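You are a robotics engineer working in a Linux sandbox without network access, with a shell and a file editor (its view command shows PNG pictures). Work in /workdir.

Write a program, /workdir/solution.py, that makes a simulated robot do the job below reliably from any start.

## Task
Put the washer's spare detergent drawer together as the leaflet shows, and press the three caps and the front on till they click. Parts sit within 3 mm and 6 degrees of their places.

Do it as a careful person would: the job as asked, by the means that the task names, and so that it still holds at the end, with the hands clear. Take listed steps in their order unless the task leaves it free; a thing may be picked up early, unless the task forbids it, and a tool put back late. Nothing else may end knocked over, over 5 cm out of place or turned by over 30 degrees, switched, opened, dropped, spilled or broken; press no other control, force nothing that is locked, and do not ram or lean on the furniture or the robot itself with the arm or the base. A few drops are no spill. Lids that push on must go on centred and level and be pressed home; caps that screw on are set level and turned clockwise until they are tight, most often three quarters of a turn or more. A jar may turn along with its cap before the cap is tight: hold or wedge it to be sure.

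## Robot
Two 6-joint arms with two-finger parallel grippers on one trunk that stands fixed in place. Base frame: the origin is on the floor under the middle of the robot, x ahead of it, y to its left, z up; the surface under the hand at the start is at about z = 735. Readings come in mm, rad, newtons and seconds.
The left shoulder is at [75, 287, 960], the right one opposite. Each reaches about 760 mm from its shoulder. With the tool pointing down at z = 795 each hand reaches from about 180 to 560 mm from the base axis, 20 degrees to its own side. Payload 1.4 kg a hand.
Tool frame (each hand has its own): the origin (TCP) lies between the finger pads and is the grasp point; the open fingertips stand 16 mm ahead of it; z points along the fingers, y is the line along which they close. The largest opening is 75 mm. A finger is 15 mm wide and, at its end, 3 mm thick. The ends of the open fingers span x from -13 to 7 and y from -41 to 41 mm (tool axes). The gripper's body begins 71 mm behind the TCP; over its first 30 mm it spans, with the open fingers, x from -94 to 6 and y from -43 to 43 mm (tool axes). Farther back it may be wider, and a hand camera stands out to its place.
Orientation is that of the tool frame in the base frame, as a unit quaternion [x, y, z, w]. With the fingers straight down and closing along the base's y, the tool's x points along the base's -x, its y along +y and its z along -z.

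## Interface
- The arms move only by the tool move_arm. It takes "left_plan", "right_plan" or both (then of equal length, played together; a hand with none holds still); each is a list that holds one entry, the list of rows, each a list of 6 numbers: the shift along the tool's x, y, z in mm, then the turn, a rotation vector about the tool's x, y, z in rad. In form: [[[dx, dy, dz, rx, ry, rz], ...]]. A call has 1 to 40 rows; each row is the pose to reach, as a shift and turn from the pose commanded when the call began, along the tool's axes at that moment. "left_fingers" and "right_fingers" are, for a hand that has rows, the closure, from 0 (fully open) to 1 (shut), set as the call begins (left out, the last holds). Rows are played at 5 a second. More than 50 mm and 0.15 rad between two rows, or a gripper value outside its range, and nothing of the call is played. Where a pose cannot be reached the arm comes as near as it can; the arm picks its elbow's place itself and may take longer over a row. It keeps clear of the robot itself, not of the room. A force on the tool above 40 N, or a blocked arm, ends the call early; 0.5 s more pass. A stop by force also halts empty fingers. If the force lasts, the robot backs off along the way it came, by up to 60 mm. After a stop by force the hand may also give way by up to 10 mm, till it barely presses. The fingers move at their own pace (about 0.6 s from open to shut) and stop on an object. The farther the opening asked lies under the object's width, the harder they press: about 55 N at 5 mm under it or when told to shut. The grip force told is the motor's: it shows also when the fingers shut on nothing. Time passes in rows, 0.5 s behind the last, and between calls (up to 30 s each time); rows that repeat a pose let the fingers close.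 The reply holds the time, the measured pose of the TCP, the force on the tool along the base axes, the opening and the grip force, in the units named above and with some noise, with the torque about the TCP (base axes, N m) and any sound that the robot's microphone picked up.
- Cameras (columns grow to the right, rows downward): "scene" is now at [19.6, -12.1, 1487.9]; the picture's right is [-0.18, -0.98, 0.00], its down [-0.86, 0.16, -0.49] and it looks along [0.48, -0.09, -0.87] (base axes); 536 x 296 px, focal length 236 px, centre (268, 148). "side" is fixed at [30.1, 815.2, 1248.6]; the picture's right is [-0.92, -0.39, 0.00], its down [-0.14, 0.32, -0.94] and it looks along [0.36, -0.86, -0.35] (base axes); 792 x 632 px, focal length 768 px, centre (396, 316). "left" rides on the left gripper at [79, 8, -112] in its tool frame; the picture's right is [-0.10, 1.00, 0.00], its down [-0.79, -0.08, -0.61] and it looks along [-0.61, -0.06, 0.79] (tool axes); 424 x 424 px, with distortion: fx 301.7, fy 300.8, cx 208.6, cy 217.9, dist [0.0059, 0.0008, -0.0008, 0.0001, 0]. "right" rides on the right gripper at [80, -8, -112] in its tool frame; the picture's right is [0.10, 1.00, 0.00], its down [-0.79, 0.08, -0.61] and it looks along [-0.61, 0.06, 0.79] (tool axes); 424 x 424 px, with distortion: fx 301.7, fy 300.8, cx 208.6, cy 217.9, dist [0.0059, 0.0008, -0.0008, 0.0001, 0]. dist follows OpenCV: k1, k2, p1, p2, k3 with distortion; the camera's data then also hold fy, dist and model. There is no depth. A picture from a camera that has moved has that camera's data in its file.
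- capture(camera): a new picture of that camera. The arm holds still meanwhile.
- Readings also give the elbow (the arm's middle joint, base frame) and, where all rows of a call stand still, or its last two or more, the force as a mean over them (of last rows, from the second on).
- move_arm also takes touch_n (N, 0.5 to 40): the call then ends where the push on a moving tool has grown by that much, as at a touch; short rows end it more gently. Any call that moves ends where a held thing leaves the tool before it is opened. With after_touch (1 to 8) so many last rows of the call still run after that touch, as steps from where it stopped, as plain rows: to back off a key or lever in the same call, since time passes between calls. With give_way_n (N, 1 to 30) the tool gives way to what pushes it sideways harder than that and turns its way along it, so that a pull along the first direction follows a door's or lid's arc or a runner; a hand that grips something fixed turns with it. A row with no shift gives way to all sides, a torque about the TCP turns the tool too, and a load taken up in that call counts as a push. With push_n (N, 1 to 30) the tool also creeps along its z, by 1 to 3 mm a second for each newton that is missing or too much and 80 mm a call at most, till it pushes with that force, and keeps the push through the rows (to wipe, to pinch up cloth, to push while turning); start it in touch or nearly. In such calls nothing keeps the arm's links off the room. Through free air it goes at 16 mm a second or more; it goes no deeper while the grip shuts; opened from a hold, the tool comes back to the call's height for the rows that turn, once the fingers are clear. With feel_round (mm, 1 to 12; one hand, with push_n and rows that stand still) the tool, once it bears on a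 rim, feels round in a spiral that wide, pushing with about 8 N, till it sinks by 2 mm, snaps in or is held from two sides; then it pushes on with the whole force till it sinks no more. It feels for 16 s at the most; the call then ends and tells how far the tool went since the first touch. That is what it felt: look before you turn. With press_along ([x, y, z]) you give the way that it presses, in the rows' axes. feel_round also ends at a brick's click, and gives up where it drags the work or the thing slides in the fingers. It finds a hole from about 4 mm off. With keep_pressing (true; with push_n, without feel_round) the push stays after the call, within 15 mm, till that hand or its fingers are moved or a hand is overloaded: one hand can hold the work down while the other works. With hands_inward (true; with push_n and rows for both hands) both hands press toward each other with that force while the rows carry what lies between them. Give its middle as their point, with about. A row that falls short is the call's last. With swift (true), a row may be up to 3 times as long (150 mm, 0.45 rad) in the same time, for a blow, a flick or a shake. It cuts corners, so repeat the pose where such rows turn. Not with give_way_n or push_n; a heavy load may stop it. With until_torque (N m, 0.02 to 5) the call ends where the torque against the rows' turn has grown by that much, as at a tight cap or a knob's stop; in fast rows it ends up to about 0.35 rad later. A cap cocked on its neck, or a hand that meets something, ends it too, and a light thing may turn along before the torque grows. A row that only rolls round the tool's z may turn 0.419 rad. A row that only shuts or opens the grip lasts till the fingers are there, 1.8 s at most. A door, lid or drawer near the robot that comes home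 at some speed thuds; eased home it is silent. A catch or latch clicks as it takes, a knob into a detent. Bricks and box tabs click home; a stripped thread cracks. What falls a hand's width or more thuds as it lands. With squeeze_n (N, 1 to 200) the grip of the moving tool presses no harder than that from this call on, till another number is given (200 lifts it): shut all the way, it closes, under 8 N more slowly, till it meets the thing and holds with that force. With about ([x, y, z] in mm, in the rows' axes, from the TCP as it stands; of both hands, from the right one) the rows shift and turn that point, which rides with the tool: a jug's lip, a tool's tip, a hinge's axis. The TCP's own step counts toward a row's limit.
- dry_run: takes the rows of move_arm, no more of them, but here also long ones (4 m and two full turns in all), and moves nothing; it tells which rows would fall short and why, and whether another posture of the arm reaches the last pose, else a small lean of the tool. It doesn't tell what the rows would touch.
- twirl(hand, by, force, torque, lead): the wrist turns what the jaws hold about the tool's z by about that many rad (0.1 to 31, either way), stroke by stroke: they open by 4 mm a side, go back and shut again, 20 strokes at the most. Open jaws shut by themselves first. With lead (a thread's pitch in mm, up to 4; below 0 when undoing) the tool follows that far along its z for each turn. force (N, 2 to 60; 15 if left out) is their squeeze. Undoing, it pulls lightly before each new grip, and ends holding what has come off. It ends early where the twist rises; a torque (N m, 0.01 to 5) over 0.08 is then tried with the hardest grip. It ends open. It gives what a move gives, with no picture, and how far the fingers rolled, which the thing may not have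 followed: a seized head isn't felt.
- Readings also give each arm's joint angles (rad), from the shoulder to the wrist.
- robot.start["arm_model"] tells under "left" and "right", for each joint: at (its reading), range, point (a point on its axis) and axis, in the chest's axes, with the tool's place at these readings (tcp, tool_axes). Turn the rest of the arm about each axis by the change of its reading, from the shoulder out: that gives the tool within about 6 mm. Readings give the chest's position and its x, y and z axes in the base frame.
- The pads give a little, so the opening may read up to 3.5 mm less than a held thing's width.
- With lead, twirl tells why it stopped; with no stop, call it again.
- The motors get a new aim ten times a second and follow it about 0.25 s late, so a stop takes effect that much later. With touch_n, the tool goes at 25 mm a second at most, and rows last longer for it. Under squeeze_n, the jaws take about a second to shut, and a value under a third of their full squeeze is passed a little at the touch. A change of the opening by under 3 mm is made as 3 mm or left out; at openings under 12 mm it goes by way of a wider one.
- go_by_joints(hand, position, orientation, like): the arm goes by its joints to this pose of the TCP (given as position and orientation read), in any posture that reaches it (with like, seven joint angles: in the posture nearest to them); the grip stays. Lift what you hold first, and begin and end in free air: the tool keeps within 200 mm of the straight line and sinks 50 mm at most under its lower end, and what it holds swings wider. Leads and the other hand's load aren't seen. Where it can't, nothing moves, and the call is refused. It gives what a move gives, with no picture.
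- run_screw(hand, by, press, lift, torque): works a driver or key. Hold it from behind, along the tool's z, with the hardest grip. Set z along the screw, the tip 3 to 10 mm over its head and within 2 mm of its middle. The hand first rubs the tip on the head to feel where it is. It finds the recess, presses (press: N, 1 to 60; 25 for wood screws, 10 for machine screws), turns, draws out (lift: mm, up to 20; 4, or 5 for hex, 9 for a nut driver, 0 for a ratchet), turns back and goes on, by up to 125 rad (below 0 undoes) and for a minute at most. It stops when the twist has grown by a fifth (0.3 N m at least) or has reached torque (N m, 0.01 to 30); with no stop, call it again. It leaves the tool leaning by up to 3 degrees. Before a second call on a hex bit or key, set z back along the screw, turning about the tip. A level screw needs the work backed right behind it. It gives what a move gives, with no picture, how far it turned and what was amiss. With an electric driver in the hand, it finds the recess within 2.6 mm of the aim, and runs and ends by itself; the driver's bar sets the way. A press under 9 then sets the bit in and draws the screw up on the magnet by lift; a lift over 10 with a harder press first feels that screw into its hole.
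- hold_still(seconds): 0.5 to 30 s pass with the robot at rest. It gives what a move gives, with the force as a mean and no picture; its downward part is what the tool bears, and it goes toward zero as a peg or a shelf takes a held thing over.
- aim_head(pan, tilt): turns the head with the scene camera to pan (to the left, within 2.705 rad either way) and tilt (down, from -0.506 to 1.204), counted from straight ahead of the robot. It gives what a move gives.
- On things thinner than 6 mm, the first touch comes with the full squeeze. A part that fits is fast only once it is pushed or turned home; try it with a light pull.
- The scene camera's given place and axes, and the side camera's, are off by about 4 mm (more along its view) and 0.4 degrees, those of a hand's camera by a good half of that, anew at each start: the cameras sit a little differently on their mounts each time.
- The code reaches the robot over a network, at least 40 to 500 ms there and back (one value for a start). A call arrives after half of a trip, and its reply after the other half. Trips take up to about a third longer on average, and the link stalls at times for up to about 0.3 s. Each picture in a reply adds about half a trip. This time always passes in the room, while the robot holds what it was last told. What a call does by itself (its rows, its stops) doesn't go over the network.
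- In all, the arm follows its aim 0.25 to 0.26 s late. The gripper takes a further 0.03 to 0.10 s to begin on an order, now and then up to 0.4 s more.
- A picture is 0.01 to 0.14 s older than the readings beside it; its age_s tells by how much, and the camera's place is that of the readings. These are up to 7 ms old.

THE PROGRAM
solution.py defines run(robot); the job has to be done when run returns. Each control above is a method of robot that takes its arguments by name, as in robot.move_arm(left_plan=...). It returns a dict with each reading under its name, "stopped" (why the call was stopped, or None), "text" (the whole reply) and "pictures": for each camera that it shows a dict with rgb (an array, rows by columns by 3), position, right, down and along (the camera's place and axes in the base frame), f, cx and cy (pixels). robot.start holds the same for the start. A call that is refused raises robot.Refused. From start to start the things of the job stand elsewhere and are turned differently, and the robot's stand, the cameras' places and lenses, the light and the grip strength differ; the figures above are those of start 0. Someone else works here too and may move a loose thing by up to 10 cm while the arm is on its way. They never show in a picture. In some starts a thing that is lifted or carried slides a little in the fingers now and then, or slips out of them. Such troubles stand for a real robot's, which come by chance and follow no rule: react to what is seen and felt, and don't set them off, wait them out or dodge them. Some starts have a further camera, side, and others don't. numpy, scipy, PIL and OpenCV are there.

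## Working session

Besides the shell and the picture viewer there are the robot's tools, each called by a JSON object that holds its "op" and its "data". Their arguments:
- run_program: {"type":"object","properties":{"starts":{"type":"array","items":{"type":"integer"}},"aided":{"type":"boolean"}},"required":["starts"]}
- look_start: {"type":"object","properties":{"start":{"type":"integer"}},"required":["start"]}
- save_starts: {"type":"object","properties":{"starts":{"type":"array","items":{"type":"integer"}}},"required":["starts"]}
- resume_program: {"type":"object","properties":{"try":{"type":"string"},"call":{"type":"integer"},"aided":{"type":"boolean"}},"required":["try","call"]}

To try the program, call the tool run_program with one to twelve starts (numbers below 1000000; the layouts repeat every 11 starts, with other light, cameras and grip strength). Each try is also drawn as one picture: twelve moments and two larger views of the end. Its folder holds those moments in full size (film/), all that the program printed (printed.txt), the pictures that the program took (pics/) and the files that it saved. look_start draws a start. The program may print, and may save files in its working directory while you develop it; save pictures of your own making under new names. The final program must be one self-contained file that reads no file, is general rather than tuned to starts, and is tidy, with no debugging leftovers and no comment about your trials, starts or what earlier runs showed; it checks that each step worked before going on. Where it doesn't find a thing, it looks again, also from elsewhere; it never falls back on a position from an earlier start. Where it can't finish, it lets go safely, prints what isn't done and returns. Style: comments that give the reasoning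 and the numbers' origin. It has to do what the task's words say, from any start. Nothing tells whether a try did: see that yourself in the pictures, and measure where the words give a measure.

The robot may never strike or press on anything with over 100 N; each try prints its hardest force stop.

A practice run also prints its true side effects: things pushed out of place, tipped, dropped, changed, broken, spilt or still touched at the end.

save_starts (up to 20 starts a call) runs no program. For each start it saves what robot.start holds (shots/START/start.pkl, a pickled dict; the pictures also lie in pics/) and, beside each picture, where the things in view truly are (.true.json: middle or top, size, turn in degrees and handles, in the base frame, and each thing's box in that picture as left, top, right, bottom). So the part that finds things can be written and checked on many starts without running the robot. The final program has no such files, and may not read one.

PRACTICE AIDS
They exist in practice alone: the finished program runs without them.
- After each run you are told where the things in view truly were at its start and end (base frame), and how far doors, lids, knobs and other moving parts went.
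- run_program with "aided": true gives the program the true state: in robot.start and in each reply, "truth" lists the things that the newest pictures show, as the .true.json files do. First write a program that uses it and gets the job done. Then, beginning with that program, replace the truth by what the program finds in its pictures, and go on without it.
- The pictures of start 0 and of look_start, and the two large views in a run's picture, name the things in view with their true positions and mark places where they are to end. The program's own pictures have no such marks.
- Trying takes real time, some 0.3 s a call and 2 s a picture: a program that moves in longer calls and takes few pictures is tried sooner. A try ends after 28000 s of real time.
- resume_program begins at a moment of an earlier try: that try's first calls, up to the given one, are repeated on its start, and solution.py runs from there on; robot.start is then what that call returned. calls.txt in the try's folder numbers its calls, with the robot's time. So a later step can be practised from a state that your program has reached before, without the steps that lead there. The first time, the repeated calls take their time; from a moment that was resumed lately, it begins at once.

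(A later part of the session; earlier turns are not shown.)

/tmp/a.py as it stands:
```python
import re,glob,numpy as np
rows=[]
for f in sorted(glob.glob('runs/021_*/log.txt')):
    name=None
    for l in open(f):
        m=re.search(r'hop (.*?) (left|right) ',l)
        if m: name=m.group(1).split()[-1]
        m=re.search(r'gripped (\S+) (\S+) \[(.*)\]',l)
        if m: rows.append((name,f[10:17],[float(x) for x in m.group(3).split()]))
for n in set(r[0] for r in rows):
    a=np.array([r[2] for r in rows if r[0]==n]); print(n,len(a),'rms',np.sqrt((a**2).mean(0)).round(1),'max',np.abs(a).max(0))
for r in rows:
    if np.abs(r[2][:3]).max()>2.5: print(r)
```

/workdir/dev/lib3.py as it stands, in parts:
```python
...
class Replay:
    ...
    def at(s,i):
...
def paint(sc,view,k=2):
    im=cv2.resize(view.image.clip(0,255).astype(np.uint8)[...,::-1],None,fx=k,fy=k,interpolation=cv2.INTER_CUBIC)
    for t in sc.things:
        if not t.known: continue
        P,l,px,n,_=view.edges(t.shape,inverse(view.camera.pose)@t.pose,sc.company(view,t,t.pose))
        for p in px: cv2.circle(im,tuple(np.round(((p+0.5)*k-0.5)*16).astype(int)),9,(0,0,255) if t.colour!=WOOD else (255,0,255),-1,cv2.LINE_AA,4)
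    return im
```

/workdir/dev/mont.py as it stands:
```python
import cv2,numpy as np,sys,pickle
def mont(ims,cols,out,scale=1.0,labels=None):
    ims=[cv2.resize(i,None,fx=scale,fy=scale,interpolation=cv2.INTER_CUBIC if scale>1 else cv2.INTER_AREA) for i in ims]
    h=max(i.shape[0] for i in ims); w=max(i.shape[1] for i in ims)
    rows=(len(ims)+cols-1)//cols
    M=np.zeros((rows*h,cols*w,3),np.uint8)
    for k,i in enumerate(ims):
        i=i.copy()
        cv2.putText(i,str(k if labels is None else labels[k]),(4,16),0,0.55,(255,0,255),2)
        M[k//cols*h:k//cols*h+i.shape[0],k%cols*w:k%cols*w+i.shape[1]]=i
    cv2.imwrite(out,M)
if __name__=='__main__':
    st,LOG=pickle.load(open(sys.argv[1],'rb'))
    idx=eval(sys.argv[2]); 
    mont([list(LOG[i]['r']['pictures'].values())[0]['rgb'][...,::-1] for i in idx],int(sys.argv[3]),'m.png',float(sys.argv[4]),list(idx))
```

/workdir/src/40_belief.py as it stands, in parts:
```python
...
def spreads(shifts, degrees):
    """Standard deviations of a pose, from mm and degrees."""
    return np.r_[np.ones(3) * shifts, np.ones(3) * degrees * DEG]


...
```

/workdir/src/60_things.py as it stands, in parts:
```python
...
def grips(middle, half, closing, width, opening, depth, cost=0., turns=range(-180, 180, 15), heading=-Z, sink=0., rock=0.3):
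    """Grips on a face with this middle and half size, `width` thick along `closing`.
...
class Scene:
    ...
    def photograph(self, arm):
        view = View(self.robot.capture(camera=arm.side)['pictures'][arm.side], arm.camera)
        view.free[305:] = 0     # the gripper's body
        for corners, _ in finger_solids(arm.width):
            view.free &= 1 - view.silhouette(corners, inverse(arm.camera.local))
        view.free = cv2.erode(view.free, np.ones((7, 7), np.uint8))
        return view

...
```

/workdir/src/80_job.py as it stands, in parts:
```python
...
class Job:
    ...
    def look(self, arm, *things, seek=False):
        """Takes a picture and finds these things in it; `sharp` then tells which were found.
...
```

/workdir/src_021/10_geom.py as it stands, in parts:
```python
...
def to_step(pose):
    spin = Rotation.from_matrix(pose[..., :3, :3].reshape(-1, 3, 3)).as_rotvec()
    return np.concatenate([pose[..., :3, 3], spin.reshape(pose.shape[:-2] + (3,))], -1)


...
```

{"op": "run_program", "data": {"starts": [31,34,35,37,41,42,43,44,45,46,47]}}

```text
start 31: the program ran to its end; ended at 1187 s after 556 calls; force stops 0; side effects: none; picture: runs/022_start31/film.png
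truly, at the start (base frame, mm): detergent drawer shell middle [578.0, 38.0, 762.0], turned 5.0 degrees; divider middle [478.0, -225.0, 772.0], turned -90.0 degrees; divider middle [478.0, -285.0, 772.0], turned -90.0 degrees; green insert middle [393.0, 144.0, 763.0], turned 19.0 degrees; yellow insert middle [342.0, 412.0, 758.0], turned -122.0 degrees; blue insert middle [261.0, 156.0, 758.0], turned -48.0 degrees; green siphon cap middle [578.0, -298.0, 755.0], turned 24.0 degrees; yellow siphon cap middle [568.0, -225.0, 765.0], turned -90.0 degrees; blue siphon cap middle [591.0, 315.0, 754.0], turned 60.0 degrees; drawer front middle [543.0, -125.0, 761.0], turned -36.0 degrees; washer drawer parts board middle [543.0, 50.0, 745.0], turned -90.0 degrees
truly, at the end (base frame, mm): detergent drawer shell middle [316.0, -36.0, 753.0], turned -90.0 degrees; divider middle [286.0, 19.0, 767.0], turned -91.0 degrees; divider middle [285.0, -66.0, 767.0], turned -90.0 degrees; green insert middle [347.0, 45.0, 762.0], turned -90.0 degrees; yellow insert middle [347.0, -29.0, 762.0], turned 90.0 degrees; blue insert middle [347.0, -106.0, 762.0], turned 90.0 degrees; green siphon cap middle [347.0, 45.0, 778.0], turned 101.0 degrees; yellow siphon cap middle [347.0, -29.0, 778.0], turned -43.0 degrees; blue siphon cap middle [347.0, -106.0, 778.0], turned -124.0 degrees; drawer front middle [316.0, -164.0, 765.0], turned -90.0 degrees
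truly, parts that move: brown card box back wall turns from 90 (shut) to 0 (open) degrees: -0 at the start, -0 to -0 on the way, -0 at the end; brown card box lid turns from 90 (shut) to 0 (open) degrees: 0 at the start, 0 to 0 on the way, 0 at the end
The drawer is put together.

start 34: the program ran to its end; ended at 1985 s after 814 calls; force stops 0; side effects: none; picture: runs/022_start34/film.png
truly, at the start (base frame, mm): detergent drawer shell middle [515.0, -128.0, 762.0], turned -90.0 degrees; divider middle [480.0, -413.0, 772.0], turned -90.0 degrees; divider middle [480.0, -473.0, 772.0], turned -90.0 degrees; green insert middle [371.0, -233.0, 758.0], turned 152.0 degrees; yellow insert middle [562.0, 63.0, 767.0], turned -32.0 degrees; blue insert middle [659.0, 74.0, 767.0], turned 2.0 degrees; green siphon cap middle [585.0, -564.0, 745.0], turned -2.0 degrees; yellow siphon cap middle [570.0, -413.0, 765.0], turned -90.0 degrees; blue siphon cap middle [559.0, 168.0, 755.0], turned 62.0 degrees; drawer front middle [513.0, -350.0, 761.0], turned -82.0 degrees; small orange t-shirt middle [551.0, 418.0, 766.0], its own corners (two of the hem, then the upper outer ends) [[519.0, 407.0, 744.0], [545.0, 400.0, 736.0], [609.0, 332.0, 736.0], [524.0, 518.0, 737.0]], the middle of its top edge [595.0, 435.0, 737.0], 21% lying open; small folded t-shirt middle [358.0, 677.0, 766.0], turned -89.0 degrees; small folded t-shirt middle [357.0, 680.0, 745.0], turned -91.0 degrees
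truly, at the end (base frame, mm): detergent drawer shell middle [290.0, -10.0, 753.0], turned 92.0 degrees; divider middle [322.0, -63.0, 767.0], turned -88.0 degrees; divider middle [319.0, 22.0, 767.0], turned -88.0 degrees; green insert middle [262.0, -92.0, 762.0], turned -88.0 degrees; yellow insert middle [259.0, -17.0, 762.0], turned -88.0 degrees; blue insert middle [257.0, 58.0, 762.0], turned -88.0 degrees; green siphon cap middle [262.0, -92.0, 778.0], turned -91.0 degrees; yellow siphon cap middle [259.0, -17.0, 778.0], turned -101.0 degrees; blue siphon cap middle [257.0, 58.0, 778.0], turned 71.0 degrees; drawer front middle [286.0, 119.0, 765.0], turned 92.0 degrees; small folded t-shirt middle [358.0, 677.0, 766.0], turned -89.0 degrees; small folded t-shirt middle [357.0, 680.0, 745.0], turned -91.0 degrees
the front won't go in
the front won't go in
The drawer is put together.

start 35: the program ran to its end; ended at 1937 s after 727 calls; force stops 0; side effects: none; picture: runs/022_start35/film.png
truly, at the start (base frame, mm): detergent drawer shell middle [442.0, 236.0, 762.0], turned -12.0 degrees; divider middle [477.0, -36.0, 772.0], turned -90.0 degrees; divider middle [477.0, -96.0, 772.0], turned -90.0 degrees; green insert middle [485.0, 441.0, 767.0], turned 19.0 degrees; yellow insert middle [433.0, 593.0, 767.0], turned -122.0 degrees; blue insert middle [667.0, 374.0, 765.0], turned -19.0 degrees; green siphon cap middle [552.0, -201.0, 745.0], turned -65.0 degrees; yellow siphon cap middle [567.0, -35.0, 765.0], turned -90.0 degrees; blue siphon cap middle [568.0, 545.0, 765.0], turned -90.0 degrees; drawer front middle [514.0, 39.0, 761.0], turned -128.0 degrees
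truly, at the end (base frame, mm): detergent drawer shell middle [312.0, 7.0, 753.0], turned 83.0 degrees; divider middle [336.0, -52.0, 767.0], turned -97.0 degrees; divider middle [346.0, 33.0, 767.0], turned -98.0 degrees; green insert middle [271.0, -69.0, 762.0], turned -97.0 degrees; yellow insert middle [280.0, 5.0, 762.0], turned 83.0 degrees; blue insert middle [289.0, 80.0, 762.0], turned -97.0 degrees; green siphon cap middle [271.0, -69.0, 778.0], turned -86.0 degrees; yellow siphon cap middle [280.0, 5.0, 778.0], turned -7.0 degrees; blue siphon cap middle [289.0, 80.0, 778.0], turned 55.0 degrees; drawer front middle [327.0, 134.0, 765.0], turned 83.0 degrees
the blue cap won't go in
The drawer is put together.

start 37: the program ran to its end; ended at 1792 s after 716 calls; force stops 0; side effects: none; picture: runs/022_start37/film.png
truly, at the start (base frame, mm): detergent drawer shell middle [456.0, -11.0, 762.0], turned -91.0 degrees; divider middle [415.0, -295.0, 772.0], turned -91.0 degrees; divider middle [414.0, -355.0, 772.0], turned -91.0 degrees; green insert middle [381.0, 210.0, 767.0], turned -14.0 degrees; yellow insert middle [454.0, 390.0, 763.0], turned -106.0 degrees; blue insert middle [600.0, -93.0, 767.0], turned 73.0 degrees; green siphon cap middle [486.0, -369.0, 755.0], turned 89.0 degrees; yellow siphon cap middle [505.0, -297.0, 765.0], turned -91.0 degrees; blue siphon cap middle [523.0, 283.0, 765.0], turned -91.0 degrees; drawer front middle [452.0, -221.0, 770.0], turned -91.0 degrees; washer drawer parts board middle [486.0, -21.0, 745.0], turned -91.0 degrees
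truly, at the end (base frame, mm): detergent drawer shell middle [281.0, -17.0, 753.0], turned 94.0 degrees; divider middle [315.0, -69.0, 767.0], turned -86.0 degrees; divider middle [309.0, 16.0, 767.0], turned -86.0 degrees; green insert middle [256.0, -100.0, 762.0], turned -86.0 degrees; yellow insert middle [251.0, -25.0, 762.0], turned 95.0 degrees; blue insert middle [245.0, 50.0, 762.0], turned -85.0 degrees; green siphon cap middle [256.0, -100.0, 778.0], turned -124.0 degrees; yellow siphon cap middle [251.0, -25.0, 778.0], turned 110.0 degrees; blue siphon cap middle [245.0, 50.0, 778.0], turned 83.0 degrees; drawer front middle [271.0, 112.0, 765.0], turned 94.0 degrees; small folded t-shirt middle [308.0, 827.0, 766.0], turned -89.0 degrees; small folded t-shirt middle [307.0, 830.0, 745.0], turned -91.0 degrees
the front won't go in
the front isn't home
The drawer is put together.

start 41: the program ran to its end; ended at 1817 s after 722 calls; force stops 0; side effects: none; picture: runs/022_start41/film.png
truly, at the start (base frame, mm): detergent drawer shell middle [588.0, 43.0, 762.0], turned 74.0 degrees; divider middle [487.0, -229.0, 772.0], turned -92.0 degrees; divider middle [485.0, -289.0, 772.0], turned -92.0 degrees; green insert middle [370.0, 200.0, 758.0], turned -175.0 degrees; yellow insert middle [324.0, 374.0, 758.0], turned -162.0 degrees; blue insert middle [521.0, 442.0, 764.0], turned -82.0 degrees; green siphon cap middle [573.0, -359.0, 745.0], turned -168.0 degrees; yellow siphon cap middle [577.0, -231.0, 765.0], turned -92.0 degrees; blue siphon cap middle [596.0, 293.0, 755.0], turned 90.0 degrees; drawer front middle [524.0, -155.0, 770.0], turned -92.0 degrees; washer drawer parts board middle [560.0, 44.0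, 745.0], turned -92.0 degrees
truly, at the end (base frame, mm): detergent drawer shell middle [301.0, -14.0, 753.0], turned 81.0 degrees; divider middle [323.0, -72.0, 767.0], turned -99.0 degrees; divider middle [336.0, 11.0, 767.0], turned -99.0 degrees; green insert middle [260.0, -89.0, 762.0], turned 81.0 degrees; yellow insert middle [271.0, -14.0, 762.0], turned 81.0 degrees; blue insert middle [281.0, 60.0, 762.0], turned -99.0 degrees; green siphon cap middle [260.0, -89.0, 778.0], turned -21.0 degrees; yellow siphon cap middle [271.0, -14.0, 778.0], turned 171.0 degrees; blue siphon cap middle [281.0, 60.0, 778.0], turned 19.0 degrees; drawer front middle [321.0, 113.0, 765.0], turned 81.0 degrees
the yellow cap won't go in
the yellow cap won't go in
The drawer is put together.

start 42: the program ran to its end; ended at 2203 s after 780 calls; force stops 0; side effects: none; picture: runs/022_start42/film.png
truly, at the start (base frame, mm): detergent drawer shell middle [578.0, 38.0, 762.0], turned 5.0 degrees; divider middle [478.0, -225.0, 772.0], turned -90.0 degrees; divider middle [478.0, -285.0, 772.0], turned -90.0 degrees; green insert middle [393.0, 144.0, 763.0], turned 19.0 degrees; yellow insert middle [342.0, 412.0, 758.0], turned -122.0 degrees; blue insert middle [261.0, 156.0, 758.0], turned -48.0 degrees; green siphon cap middle [578.0, -298.0, 755.0], turned 24.0 degrees; yellow siphon cap middle [568.0, -225.0, 765.0], turned -90.0 degrees; blue siphon cap middle [591.0, 315.0, 754.0], turned 60.0 degrees; drawer front middle [543.0, -125.0, 761.0], turned -36.0 degrees; washer drawer parts board middle [543.0, 50.0, 745.0], turned -90.0 degrees
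truly, at the end (base frame, mm): detergent drawer shell middle [317.0, 412.0, 753.0], turned -77.0 degrees; divider middle [275.0, 459.0, 767.0], turned -77.0 degrees; divider middle [294.0, 375.0, 767.0], turned -77.0 degrees; green insert middle [328.0, 498.0, 762.0], turned -77.0 degrees; yellow insert middle [346.0, 425.0, 762.0], turned 103.0 degrees; blue insert middle [363.0, 352.0, 762.0], turned 102.0 degrees; green siphon cap middle [328.0, 498.0, 778.0], turned -22.0 degrees; yellow siphon cap middle [346.0, 425.0, 778.0], turned -30.0 degrees; blue siphon cap middle [361.0, 371.0, 753.0], turned 95.0 degrees; drawer front middle [608.0, -134.0, 761.0], turned -33.0 degrees
the blue cap won't go in
the blue cap isn't home
the part isn't rightly between the fingers
the part isn't rightly between the fingers
the part isn't rightly between the fingers
the part isn't rightly between the fingers
the blue cap or its seat is not to be seen
the left arm halted: out of reach
the part isn't rightly between the fingers
the part isn't rightly between the fingers
Not done: front, blue cap

start 43: the program ran to its end; ended at 1326 s after 612 calls; force stops 0; side effects: none; picture: runs/022_start43/film.png
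truly, at the start (base frame, mm): detergent drawer shell middle [588.0, 40.0, 762.0], turned 3.0 degrees; divider middle [470.0, -214.0, 772.0], turned -93.0 degrees; divider middle [466.0, -274.0, 772.0], turned -93.0 degrees; green insert middle [511.0, 259.0, 767.0], turned 2.0 degrees; yellow insert middle [552.0, 431.0, 767.0], turned 178.0 degrees; blue insert middle [668.0, 239.0, 767.0], turned -76.0 degrees; green siphon cap middle [545.0, -304.0, 755.0], turned 88.0 degrees; yellow siphon cap middle [559.0, -219.0, 765.0], turned -93.0 degrees; blue siphon cap middle [590.0, 271.0, 755.0], turned -29.0 degrees; drawer front middle [498.0, -141.0, 761.0], turned -68.0 degrees; small orange t-shirt middle [551.0, 618.0, 766.0], its own corners (two of the hem, then the upper outer ends) [[519.0, 607.0, 744.0], [545.0, 600.0, 736.0], [609.0, 532.0, 736.0], [524.0, 718.0, 737.0]], the middle of its top edge [595.0, 635.0, 737.0], 21% lying open
truly, at the end (base frame, mm): detergent drawer shell middle [317.0, 12.0, 753.0], turned -88.0 degrees; divider middle [286.0, 66.0, 767.0], turned -88.0 degrees; divider middle [288.0, -19.0, 767.0], turned -88.0 degrees; green insert middle [346.0, 94.0, 762.0], turned -89.0 degrees; yellow insert middle [348.0, 19.0, 762.0], turned 92.0 degrees; blue insert middle [350.0, -56.0, 762.0], turned 92.0 degrees; green siphon cap middle [346.0, 94.0, 778.0], turned -51.0 degrees; yellow siphon cap middle [348.0, 19.0, 778.0], turned 133.0 degrees; blue siphon cap middle [350.0, -56.0, 778.0], turned -170.0 degrees; drawer front middle [321.0, -117.0, 765.0], turned -88.0 degrees
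The drawer is put together.

start 44: the program ran to its end; ended at 2012 s after 822 calls; force stops 0; side effects: none; picture: runs/022_start44/film.png
truly, at the start (base frame, mm): detergent drawer shell middle [445.0, -33.0, 762.0], turned -81.0 degrees; divider middle [454.0, -320.0, 772.0], turned -81.0 degrees; divider middle [463.0, -380.0, 772.0], turned -81.0 degrees; green insert middle [433.0, 139.0, 767.0], turned -148.0 degrees; yellow insert middle [373.0, 229.0, 767.0], turned -90.0 degrees; blue insert middle [556.0, 261.0, 766.0], turned 158.0 degrees; green siphon cap middle [533.0, -504.0, 745.0], turned -20.0 degrees; yellow siphon cap middle [542.0, -306.0, 765.0], turned -81.0 degrees; blue siphon cap middle [459.0, 267.0, 765.0], turned -81.0 degrees; drawer front middle [511.0, -208.0, 761.0], turned -79.0 degrees; small orange t-shirt middle [501.0, 518.0, 766.0], its own corners (two of the hem, then the upper outer ends) [[469.0, 507.0, 744.0], [495.0, 500.0, 736.0], [559.0, 432.0, 736.0], [474.0, 618.0, 737.0]], the middle of its top edge [545.0, 535.0, 737.0], 21% lying open; small folded t-shirt middle [308.0, 777.0, 766.0], turned -89.0 degrees; small folded t-shirt middle [307.0, 780.0, 745.0], turned -91.0 degrees
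truly, at the end (base frame, mm): detergent drawer shell middle [277.0, -23.0, 753.0], turned 100.0 degrees; divider middle [316.0, -72.0, 767.0], turned -80.0 degrees; divider middle [301.0, 12.0, 767.0], turned -80.0 degrees; green insert middle [261.0, -108.0, 762.0], turned 100.0 degrees; yellow insert middle [247.0, -34.0, 762.0], turned 100.0 degrees; blue insert middle [234.0, 40.0, 762.0], turned 101.0 degrees; green siphon cap middle [261.0, -108.0, 778.0], turned -70.0 degrees; yellow siphon cap middle [247.0, -34.0, 778.0], turned 83.0 degrees; blue siphon cap middle [234.0, 40.0, 778.0], turned -163.0 degrees; drawer front middle [249.0, 121.0, 752.0], turned 100.0 degrees; small folded t-shirt middle [308.0, 777.0, 766.0], turned -89.0 degrees; small folded t-shirt middle [307.0, 780.0, 745.0], turned -91.0 degrees
the front isn't home
the part isn't rightly between the fingers
the part isn't rightly between the fingers
the part isn't rightly between the fingers
the part isn't rightly between the fingers
the part isn't rightly between the fingers
the part isn't rightly between the fingers
the part isn't rightly between the fingers
the part isn't rightly between the fingers
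the part isn't rightly between the fingers
the part isn't rightly between the fingers
the part isn't rightly between the fingers
Not done: front

start 45: the program ran to its end; ended at 1330 s after 614 calls; force stops 0; side effects: none; picture: runs/022_start45/film.png
truly, at the start (base frame, mm): detergent drawer shell middle [515.0, -128.0, 762.0], turned -90.0 degrees; divider middle [480.0, -413.0, 772.0], turned -90.0 degrees; divider middle [480.0, -473.0, 772.0], turned -90.0 degrees; green insert middle [371.0, -233.0, 758.0], turned 152.0 degrees; yellow insert middle [562.0, 63.0, 767.0], turned -32.0 degrees; blue insert middle [659.0, 74.0, 767.0], turned 2.0 degrees; green siphon cap middle [585.0, -564.0, 745.0], turned -2.0 degrees; yellow siphon cap middle [570.0, -413.0, 765.0], turned -90.0 degrees; blue siphon cap middle [559.0, 168.0, 755.0], turned 62.0 degrees; drawer front middle [513.0, -350.0, 761.0], turned -82.0 degrees; small orange t-shirt middle [551.0, 418.0, 766.0], its own corners (two of the hem, then the upper outer ends) [[519.0, 407.0, 744.0], [545.0, 400.0, 736.0], [609.0, 332.0, 736.0], [524.0, 518.0, 737.0]], the middle of its top edge [595.0, 435.0, 737.0], 21% lying open; small folded t-shirt middle [358.0, 677.0, 766.0], turned -89.0 degrees; small folded t-shirt middle [357.0, 680.0, 745.0], turned -91.0 degrees
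truly, at the end (base frame, mm): detergent drawer shell middle [313.0, -4.0, 753.0], turned -84.0 degrees; divider middle [277.0, 47.0, 767.0], turned -84.0 degrees; divider middle [286.0, -37.0, 767.0], turned -84.0 degrees; green insert middle [335.0, 79.0, 762.0], turned -84.0 degrees; yellow insert middle [343.0, 4.0, 762.0], turned -84.0 degrees; blue insert middle [350.0, -71.0, 762.0], turned 96.0 degrees; green siphon cap middle [335.0, 79.0, 778.0], turned 155.0 degrees; yellow siphon cap middle [343.0, 4.0, 778.0], turned -39.0 degrees; blue siphon cap middle [350.0, -71.0, 778.0], turned 168.0 degrees; drawer front middle [326.0, -132.0, 765.0], turned -84.0 degrees; small folded t-shirt middle [358.0, 677.0, 766.0], turned -89.0 degrees; small folded t-shirt middle [357.0, 680.0, 745.0], turned -91.0 degrees
The drawer is put together.

start 46: the program ran to its end; ended at 1493 s after 695 calls; force stops 0; side effects: none; picture: runs/022_start46/film.png
truly, at the start (base frame, mm): detergent drawer shell middle [442.0, 236.0, 762.0], turned -12.0 degrees; divider middle [477.0, -36.0, 772.0], turned -90.0 degrees; divider middle [477.0, -96.0, 772.0], turned -90.0 degrees; green insert middle [485.0, 441.0, 767.0], turned 19.0 degrees; yellow insert middle [433.0, 593.0, 767.0], turned -122.0 degrees; blue insert middle [667.0, 374.0, 765.0], turned -19.0 degrees; green siphon cap middle [552.0, -201.0, 745.0], turned -65.0 degrees; yellow siphon cap middle [567.0, -35.0, 765.0], turned -90.0 degrees; blue siphon cap middle [568.0, 545.0, 765.0], turned -90.0 degrees; drawer front middle [514.0, 39.0, 761.0], turned -128.0 degrees; washer drawer parts board middle [540.0, 240.0, 745.0], turned -90.0 degrees
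truly, at the end (base frame, mm): detergent drawer shell middle [312.0, 2.0, 753.0], turned 91.0 degrees; divider middle [343.0, -54.0, 767.0], turned -90.0 degrees; divider middle [343.0, 31.0, 767.0], turned -89.0 degrees; green insert middle [282.0, -79.0, 762.0], turned -89.0 degrees; yellow insert middle [281.0, -4.0, 762.0], turned 91.0 degrees; blue insert middle [280.0, 71.0, 762.0], turned -90.0 degrees; green siphon cap middle [282.0, -79.0, 778.0], turned -75.0 degrees; yellow siphon cap middle [281.0, -4.0, 778.0], turned 131.0 degrees; blue siphon cap middle [280.0, 71.0, 778.0], turned -138.0 degrees; drawer front middle [311.0, 130.0, 765.0], turned 91.0 degrees
the yellow cap or its seat is not to be seen
The drawer is put together.

start 47: the program ran to its end; ended at 1716 s after 737 calls; force stops 0; side effects: none; picture: runs/022_start47/film.png
truly, at the start (base frame, mm): detergent drawer shell middle [453.0, -54.0, 762.0], turned -86.0 degrees; divider middle [437.0, -341.0, 772.0], turned -86.0 degrees; divider middle [441.0, -400.0, 772.0], turned -86.0 degrees; green insert middle [591.0, 0.0, 767.0], turned 137.0 degrees; yellow insert middle [433.0, 187.0, 767.0], turned 9.0 degrees; blue insert middle [582.0, 206.0, 767.0], turned -144.0 degrees; green siphon cap middle [541.0, -433.0, 755.0], turned -177.0 degrees; yellow siphon cap middle [527.0, -335.0, 765.0], turned -86.0 degrees; blue siphon cap middle [494.0, 244.0, 765.0], turned -86.0 degrees; drawer front middle [467.0, -263.0, 770.0], turned -86.0 degrees; small orange t-shirt middle [501.0, 518.0, 766.0], its own corners (two of the hem, then the upper outer ends) [[469.0, 507.0, 744.0], [495.0, 500.0, 736.0], [559.0, 432.0, 736.0], [474.0, 618.0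, 737.0]], the middle of its top edge [545.0, 535.0, 737.0], 21% lying open; small folded t-shirt middle [308.0, 777.0, 766.0], turned -89.0 degrees; small folded t-shirt middle [307.0, 780.0, 745.0], turned -91.0 degrees
truly, at the end (base frame, mm): detergent drawer shell middle [272.0, -34.0, 753.0], turned 89.0 degrees; divider middle [302.0, -89.0, 767.0], turned -91.0 degrees; divider middle [302.0, -4.0, 767.0], turned -91.0 degrees; green insert middle [239.0, -114.0, 762.0], turned 89.0 degrees; yellow insert middle [242.0, -40.0, 762.0], turned 89.0 degrees; blue insert middle [243.0, 35.0, 762.0], turned 89.0 degrees; green siphon cap middle [239.0, -114.0, 778.0], turned 79.0 degrees; yellow siphon cap middle [242.0, -40.0, 778.0], turned -72.0 degrees; blue siphon cap middle [243.0, 35.0, 778.0], turned -179.0 degrees; drawer front middle [274.0, 95.0, 765.0], turned 89.0 degrees; small folded t-shirt middle [308.0, 777.0, 766.0], turned -89.0 degrees; small folded t-shirt middle [307.0, 780.0, 745.0], turned -91.0 degrees
the front won't go in
The drawer is put together.
```

```bash
cd /workdir; for s in 31 34 35 37 41 42 43 44 45 46 47; do echo == $s; grep -E "PART|went|sounded|TROUBLE" runs/022_start$s/log.txt | awk '/PART/{p=$4" "$5;next} {print p " :: " $0}' | awk '{k=$1" "$2; if ($0 ~ /went/) c[k]++; if (!(k in seen)) {seen[k]=1; o[n++]=k}} END {for(i=0;i<n;i++) printf "%s:%d  ", o[i], c[o[i]]; print ""}'; done; sed -i 's/021_/022_/' /tmp/a.py; python3 /tmp/a.py
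```

```text
== 31
first divider:3  second divider:1  yellow insert:1  green insert:1  blue insert:1  yellow cap:1  blue cap:1  green cap:1  front :::1  
== 34
first divider:2  second divider:1  green insert:1  yellow insert:1  blue insert:1  yellow cap:2  green cap:2  blue cap:1  front :::25  
== 35
second divider:1  first divider:1  green insert:1  yellow insert:1  blue insert:1  yellow cap:1  green cap:1  blue cap:14  front :::4  
== 37
first divider:2  second divider:1  green insert:1  yellow insert:1  blue insert:1  blue cap:1  yellow cap:2  green cap:1  front :::16  
== 41
first divider:2  second divider:1  yellow insert:1  green insert:1  blue insert:1  yellow cap:25  blue cap:1  green cap:1  front :::1  
== 42
first divider:2  second divider:1  yellow insert:1  green insert:1  blue insert:1  yellow cap:1  green cap:1  blue cap:12  
== 43
first divider:1  second divider:1  green insert:1  yellow insert:1  blue insert:1  yellow cap:1  blue cap:1  green cap:5  front :::1  
== 44
first divider:2  second divider:1  yellow insert:1  green insert:1  blue insert:1  blue cap:1  yellow cap:1  green cap:2  front :::10  
== 45
first divider:1  second divider:1  green insert:1  yellow insert:1  blue insert:1  yellow cap:1  green cap:1  blue cap:2  front :::1  
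== 46
second divider:1  first divider:1  green insert:1  yellow insert:1  blue insert:1  yellow cap:5  green cap:1  blue cap:6  front :::1  
== 47
first divider:2  second divider:1  yellow insert:1  blue insert:1  green insert:1  blue cap:1  yellow cap:1  green cap:1  front :::13  
divider 22 rms [1.  0.5 0.7 0.2 0.3 0.2] max [2.  1.6 1.5 0.6 0.5 0.3]
insert 48 rms [1.6 1.1 1.  0.2 0.2 0.2] max [6.6 2.7 2.9 0.5 0.6 0.5]
cap 67 rms [1.4 1.7 2.7 0.4 0.3 0.2] max [ 3.4  6.9 10.9  1.9  1.   0.4]
shell 12 rms [1.9 0.6 1.  0.2 0.2 0.2] max [4.1 1.6 2.3 0.4 0.3 0.3]
front 41 rms [1.3 1.  0.9 0.2 0.2 0.2] max [3.8 3.1 3.  0.8 0.7 0.5]
('cap', 'tart31/', [-0.5, -4.0, 5.3, 0.6, -0.4, -0.2])
('insert', 'tart34/', [3.5, 0.5, 1.4, -0.0, 0.5, -0.1])
('insert', 'tart35/', [6.6, 1.2, 1.3, 0.0, 0.6, -0.5])
('front', 'tart35/', [3.1, -1.1, -0.7, 0.0, 0.1, -0.5])
('shell', 'tart41/', [4.1, -0.3, 0.3, -0.1, 0.3, 0.3])
('cap', 'tart41/', [3.0, 2.2, 1.4, -0.1, 0.6, -0.1])
('cap', 'tart41/', [0.4, -2.8, 3.1, 0.6, -0.2, 0.0])
('insert', 'tart42/', [0.2, -1.6, 2.6, 0.2, -0.3, -0.2])
('cap', 'tart42/', [2.6, 1.4, -4.2, -0.5, -0.0, -0.3])
('cap', 'tart42/', [-2.7, 0.9, -0.2, -0.3, -0.2, 0.0])
('cap', 'tart42/', [-3.0, 2.8, -10.9, -0.5, -0.3, -0.1])
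('cap', 'tart42/', [3.4, 4.4, -8.6, -1.0, 0.6, -0.1])
('cap', 'tart42/', [-0.4, 6.1, -9.1, -1.9, 0.2, 0.1])
('cap', 'tart42/', [2.0, 6.9, -9.8, -1.6, 1.0, -0.2])
('shell', 'tart43/', [3.2, -0.1, 1.2, -0.2, 0.3, 0.2])
('insert', 'tart43/', [0.9, 2.7, 0.2, -0.1, -0.0, -0.2])
('front', 'tart44/', [3.8, -3.1, -1.5, 0.8, 0.7, 0.2])
('front', 'tart44/', [1.8, -2.0, 3.0, 0.3, 0.5, 0.1])
('insert', 'tart45/', [-1.9, 1.4, 2.9, -0.5, -0.1, -0.0])
('cap', 'tart45/', [-2.1, 1.8, 2.6, -0.5, -0.1, -0.3])
('shell', 'tart46/', [3.0, -0.2, 0.8, -0.3, 0.3, -0.1])
('insert', 'tart47/', [2.9, 1.7, 2.9, -0.4, 0.4, 0.1])
('insert', 'tart47/', [-1.0, 2.6, -1.1, -0.2, -0.1, -0.2])
```

```bash
cd /workdir && grep -n "PART front" -A400 runs/022_start44/log.txt | grep -vE "settle|creep|twins|lower|follow (green|yellow|blue)" | cut -d- -f2- | cut -c1-150 | head -120
```

```text
580:498 1068 PART front
500 1077       hunt front 0.62 True
500 1077       follow front 0.74 jump 14.2 0.8
500 1077   hop front right 42.9 52.7 75.0 lean 46 last False [525.  30. 816.]
502 1082       follow front 0.49 jump 4.2 1.7
504 1085       follow front 0.48 jump 2.2 0.3
511 1098    gripped 52.6 52.7 [-0.1 -1.4 -0.5  0.1 -0.1  0.2]
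513 1101       follow front 0.42 jump 1.8 1.0
515 1107       follow front 0.55 jump 1.3 0.4
517 1109       follow front 0.60 jump 1.2 0.1
519 1114    set down [ 1.2  1.7 -2.   0.7 -0.2 -0.5]
522 1119       follow front 0.63 jump 2.9 1.3
522 1119   hop front left 22.3 26.6 54.0 lean 45 last False [304. 459. 735.]
525 1133       follow front 0.60 jump 4.7 3.3
527 1136       follow front 0.64 jump 2.7 0.3
534 1149    gripped 26.6 26.6 [ 1.3  0.3 -0.8 -0.1 -0.1 -0.2]
536 1151       follow front 0.66 jump 1.5 1.0
538 1158       follow front 0.54 jump 6.1 3.3
540 1161       follow front 0.59 jump 1.3 0.7
542 1166    set down [ 2.4 -6.2  4.4 -2.5 -0.8 -0.2]
545 1171       follow front 0.60 jump 0.7 1.3
545 1171   hop front left 1.8 26.6 54.0 lean 0 last True [259. 102. 738.]
547 1179       follow front 0.58 jump 3.9 1.6
549 1182       follow front 0.68 jump 1.1 0.8
554 1192    gripped 26.5 26.6 [ 0.6  0.6  0.3 -0.2 -0.1  0.2]
556 1195       follow front 0.61 jump 3.2 1.6
558 1199       follow shell 0.52 jump 3.8 1.4
558 1199       follow front 0.55 jump 7.4 2.1
561 1207       follow shell 0.46 jump 2.4 0.2
561 1207       follow front 0.58 jump 7.7 0.6
561 1207    miss [-1.37 -2.07  0.91] [-5. -0. -0.]
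563 1211       follow shell 0.52 jump 0.7 0.1
563 1211       follow front 0.58 jump 7.1 0.4
563 1211    miss [ 0.4  -0.95  0.66] [-5. -0. -0.]
564 1214    dipped [ 2.5  0.7 17.2  0.2  0.4  0. ]
565 1218    hooked [ 4.1 10.1 11.8  1.9 -0.9  0.2]
566 1220    went [ 5.   9.1 25.8  1.9 -0.8 -0.3]
566 1220    sounded 7.2
567 1229    wiggled [ 2.8 -3.1 12.9  0.4 -0.9 -0.4]
574 1246    went [ 3.6  3.9  1.5  0.9 -0.5  0.1]
575 1246       follow shell 0.42 jump 5.5 0.8
575 1246       follow front 0.54 jump 8.4 0.8
575 1246       ASTRAY
575 1246       follow front 0.62 jump 12.9 1.6
578 1252       follow shell 0.52 jump 2.2 0.2
578 1252       follow front 0.59 jump 8.5 1.0
580 1256       follow shell 0.43 jump 1.1 0.2
580 1256       ASTRAY
580 1256       follow shell 0.48 jump 3.0 0.3
580 1256       follow front 0.56 jump 7.9 0.6
580 1256       ASTRAY
580 1256       follow front 0.63 jump 7.4 2.0
580 1256    miss [-1.65 -3.51 -0.03] [-5. -0. -0.]
582 1260       follow shell 0.49 jump 1.3 0.3
582 1260       follow front 0.66 jump 6.7 0.2
582 1260    miss [ 1.13 -0.97 -0.54] [-5. -0. -0.]
583 1264    dipped [ 3.  -0.1 13.4  0.1 -0.   0. ]
584 1267    hooked [ 2.5  8.   8.7  1.5 -0.4  0.3]
585 1270    went [ 3.5  7.4 22.8  1.5 -0.5  0.2]
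585 1270    sounded -9.3
586 1278    wiggled [ 0.9  5.3  0.6  1.9 -0.3 -0.8]
587 1280    went [-0.7  6.6 13.2  1.3  0.5 -0.1]
590 1285       follow shell 0.53 jump 1.1 0.3
590 1285       follow front 0.60 jump 3.6 8.8
592 1289       follow shell 0.46 jump 1.5 0.2
592 1289       follow front 0.68 jump 2.6 0.7
592 1289    miss [ 1.55  0.01 -0.65] [-5. -0. -0.]
594 1294       follow shell 0.49 jump 0.7 0.1
594 1294       follow front 0.64 jump 2.5 0.1
594 1294    miss [ 1.01  0.33 -0.06] [-5. -0. -0.]
595 1297    dipped [ 3.3 -0.1  6.6  0.3 -0.1 -0. ]
596 1301    hooked [-3.   0.8  3.5  0.3  0.2  0.3]
597 1303    went [-2.2  1.6 16.8  0.6  0.6 -0.2]
597 1303    sounded -3.3
598 1311    wiggled [ 1.1 -3.7 -0.2  0.5 -0.2 -0.2]
600 1316    went [ 0.3 -2.   5.9 -0.1  0.1  0.3]
601 1316       follow shell 0.46 jump 2.9 0.3
601 1316       follow front 0.59 jump 3.6 2.6
604 1322       follow shell 0.38 jump 2.6 1.3
604 1322       ASTRAY
604 1322       follow shell 0.44 jump 2.6 1.6
604 1322       follow front 0.65 jump 3.0 1.2
607 1329       follow shell 0.56 jump 1.3 0.4
607 1329       follow front 0.66 jump 3.0 0.0
607 1329    miss [ 0.16 -0.32  1.03] [-5. -0. -0.]
608 1332    dipped [ 2.4 -0.5  7.3 -0.4  0.1  0.2]
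609 1335    hooked [-1.6  2.5  2.9  0.6  0.   0.7]
610 1338    went [ 0.2  3.1 16.4  0.8  0.   0.2]
610 1338    sounded -2.9
611 1346    wiggled [ 2.1  1.   0.8  1.3 -0.4 -0.4]
612 1348    went [-0.5  1.4 13.5  0.4  0.3  0.3]
615 1352       follow shell 0.59 jump 1.8 0.2
615 1352       follow front 0.62 jump 3.4 5.9
617 1356       follow shell 0.53 jump 1.4 0.3
617 1356       follow front 0.62 jump 4.4 0.3
617 1356    miss [ 0.27 -0.58  0.42] [-5. -0. -0.]
618 1360    dipped [ 1.3 -1.2  6.4 -0.3  0.  -0.1]
619 1363    hooked [-1.2  2.3  2.4  0.5  0.   0.5]
620 1365    went [-0.6  1.2 15.9  0.4  0.3 -0.1]
620 1365    sounded -2.4
621 1373    wiggled [ 1.1 -2.1  0.3  0.9 -0.4 -0.3]
624 1380    went [ 2.5  1.6  1.   0.4 -0.3  0.3]
625 1380       follow shell 0.52 jump 2.7 0.4
625 1380       follow front 0.56 jump 15.5 1.2
628 1386       follow shell 0.53 jump 2.5 0.2
628 1386       follow front 0.37 jump 10.3 0.8
628 1386    rests [-0.34  1.3  -0.51 -0.56 -0.5  -0.12] True
630 1391       follow shell 0.61 jump 2.8 0.6
630 1391       follow front 0.08 jump 0.9 0.8
632 1394       follow shell 0.64 jump 3.1 0.3
632 1394       hunt front 0.38 True
632 1394       rummage front [0.4  0.32 0.24 0.27 0.3  0.4  0.57 0.36 0.25 0.1  0.02 0.02 0.01 0.27 0.06 0.07 0.05 0.04 0.06]
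632 1394       follow front 0.76 jump 0.2 0.4
634 1414       follow shell 0.63 jump 1.3 0.1
634 1414       hunt front 0.43 True
634 1414       rummage front [0.53 0.53 0.29 0.29 0.3  0.52 0.23 0.29 0.24 0.16 0.12 0.3  0.   0.24 0.53 0.16 0.16 0.16 0.08]
634 1414       follow front 0.71 jump 0.0 0.3
634 1414 TROUBLE the front isn't home
637 1439       follow shell 0.66 jump 3.7 0.0
637 1439       follow front 0.69 jump 50.9 0.2
```

```bash
cd /workdir && export OMP_NUM_THREADS=1 && cat dev/zm.py && python3 dev/zm.py "22:44:554,556,558,563,575,582,590,594,601,625,628,632" 4 3 2>&1 | tail -15
```

```text
# zm.py RUN:START i,j,k [cols]: zoom on the last-named thing after the look
from lib3 import *
ims=[]
for spec in sys.argv[1].split():
    run,st,idx=spec.split(':'); rp=Replay(run+':'+st)
    for i in map(int,idx.split(',')):
        i=min(rp.snaps,key=lambda k:abs(k-i)); arm,things=rp.at(i); sc=rp.scene; rp.job.look(arm,*things,seek=rp.seek); v=sc.photograph(arm); t=things[-1]
        k=4; im=paint(sc,v,k); c=(v.project(carry(inverse(arm.camera.pose),t.centre[None]))[0]*k).astype(int)+300; im=np.pad(im,((300,300),(300,300),(0,0)))
        ims.append(im[c[1]-260:c[1]+220,c[0]-200:c[0]+200].copy()); cv2.putText(ims[-1],'%s:%d'%(st,i),(2,50),0,0.9,(255,0,255),2)
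mont(ims,int(sys.argv[2]) if len(sys.argv)>2 else 4,'../m.png',float(sys.argv[3]) if len(sys.argv)>3 else 0.85)
[ WARN:0@40.360] global loadsave.cpp:1117 imwrite_ imwrite_('../m.png'): can't open file for writing: permission denied
```

View /workdir/m.png

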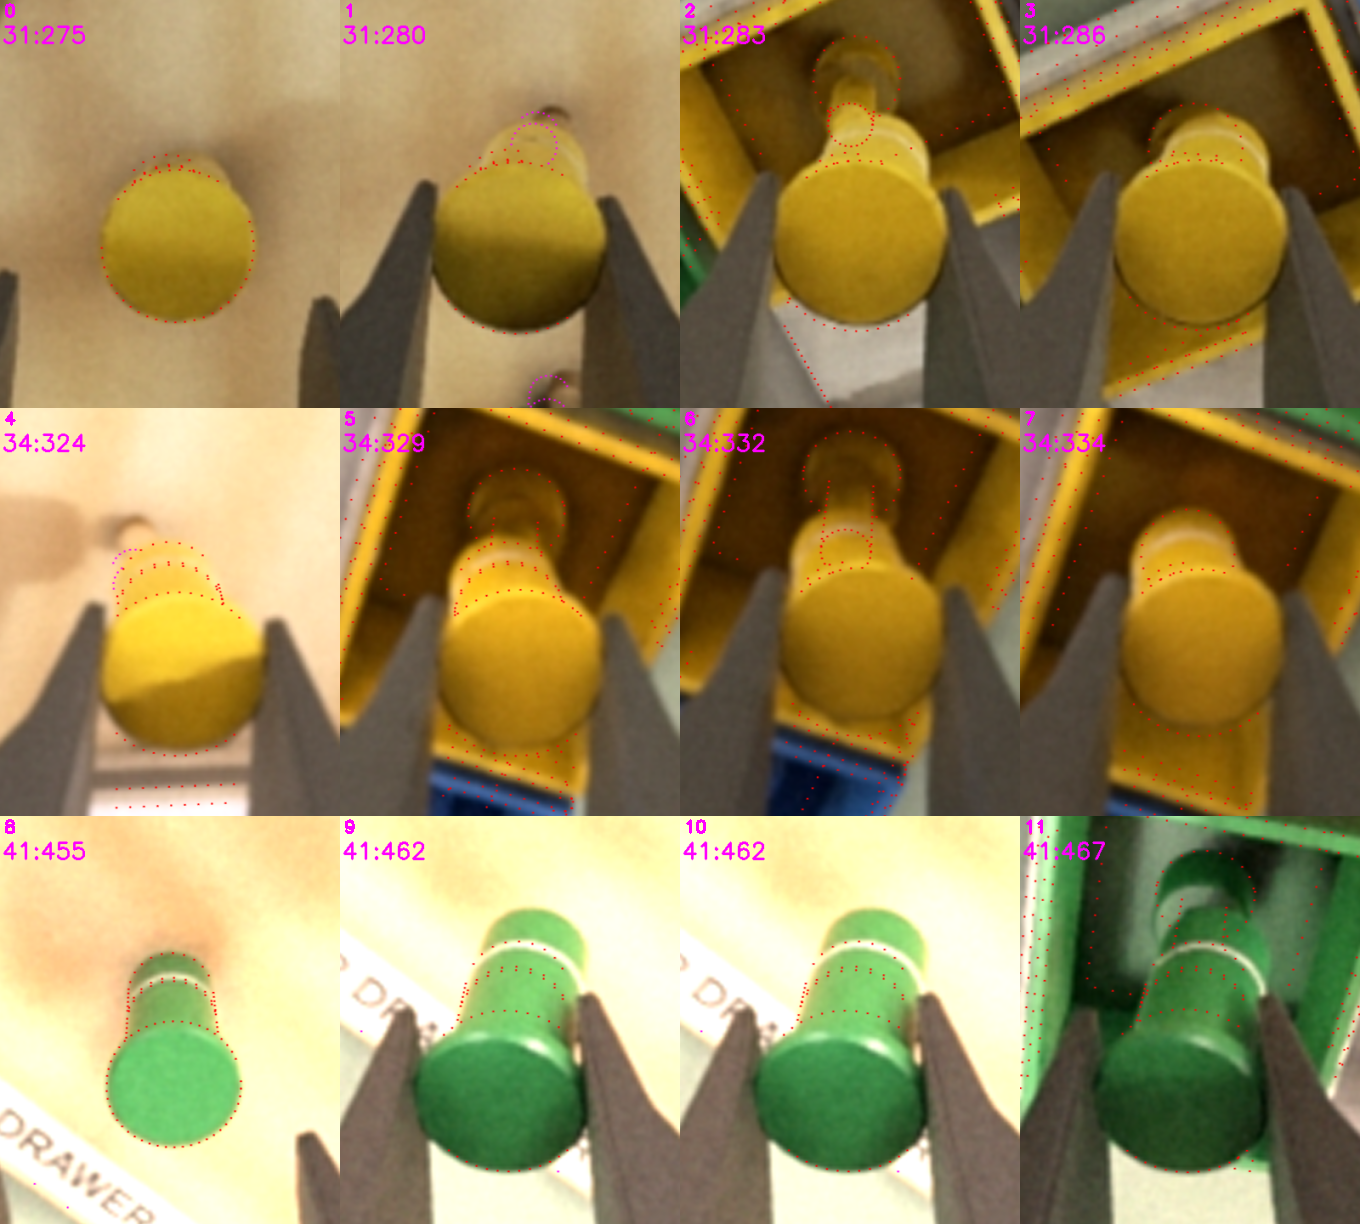

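```bash
cd /workdir && export OMP_NUM_THREADS=1 && sed -i "s#'../m.png'#'/workdir/m.png'#" dev/zm.py && cat > dev/fv.py <<'E'
# fv.py "RUN:START:i,j ..." cols scale: whole picture with the model drawn after the replayed look
from lib3 import *
ims=[]
for spec in sys.argv[1].split():
    run,st,idx=spec.split(':'); rp=Replay(run+':'+st)
    for i in map(int,idx.split(',')):
        i=min(rp.snaps,key=lambda k:abs(k-i)); arm,things=rp.at(i); sc=rp.scene; rp.job.look(arm,*things,seek=rp.seek); v=sc.photograph(arm); t=things[-1]
        ims.append(paint(sc,v,2)[:660].copy()); cv2.putText(ims[-1],'%s:%d'%(st,i),(2,60),0,1.2,(255,0,255),2)
        if t.parent is arm: print(st,i,t.name,'in hand',(to_step(t.local@t.grips[arm.grip].tool)/spreads(1,1)).round(1))
mont(ims,int(sys.argv[2]) if len(sys.argv)>2 else 3,'/workdir/m.png',float(sys.argv[3]) if len(sys.argv)>3 else 0.6)
E
python3 dev/fv.py "22:44:549,556,558,563,575,582,590,594,601,625,628,632" 3 0.62 2>&1 | tail -15
```

```text
44 556 front in hand [-2.4  0.5 -0.6  1.   1.1 -0.5]
44 558 front in hand [-2.1  0.5 -0.5  1.3 -1.  -0.4]
44 563 front in hand [-2.6  0.5 -0.4  1.9 -1.2 -0.4]
44 575 front in hand [-4.5  0.5 -0.1  1.   0.1 -0.1]
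44 582 front in hand [-6.5  0.7  1.6  3.7  0.2 -0.1]
44 590 front in hand [-6.4  0.6  9.7  4.  -8.6  0.3]
44 594 front in hand [-7.   0.5  9.5  4.  -9.2  0.4]
44 601 front in hand [ -8.    0.5  11.3   4.  -11.8   0.4]
44 625 front in hand [ -4.3   0.4  15.5   4.  -20.3   0.5]
```

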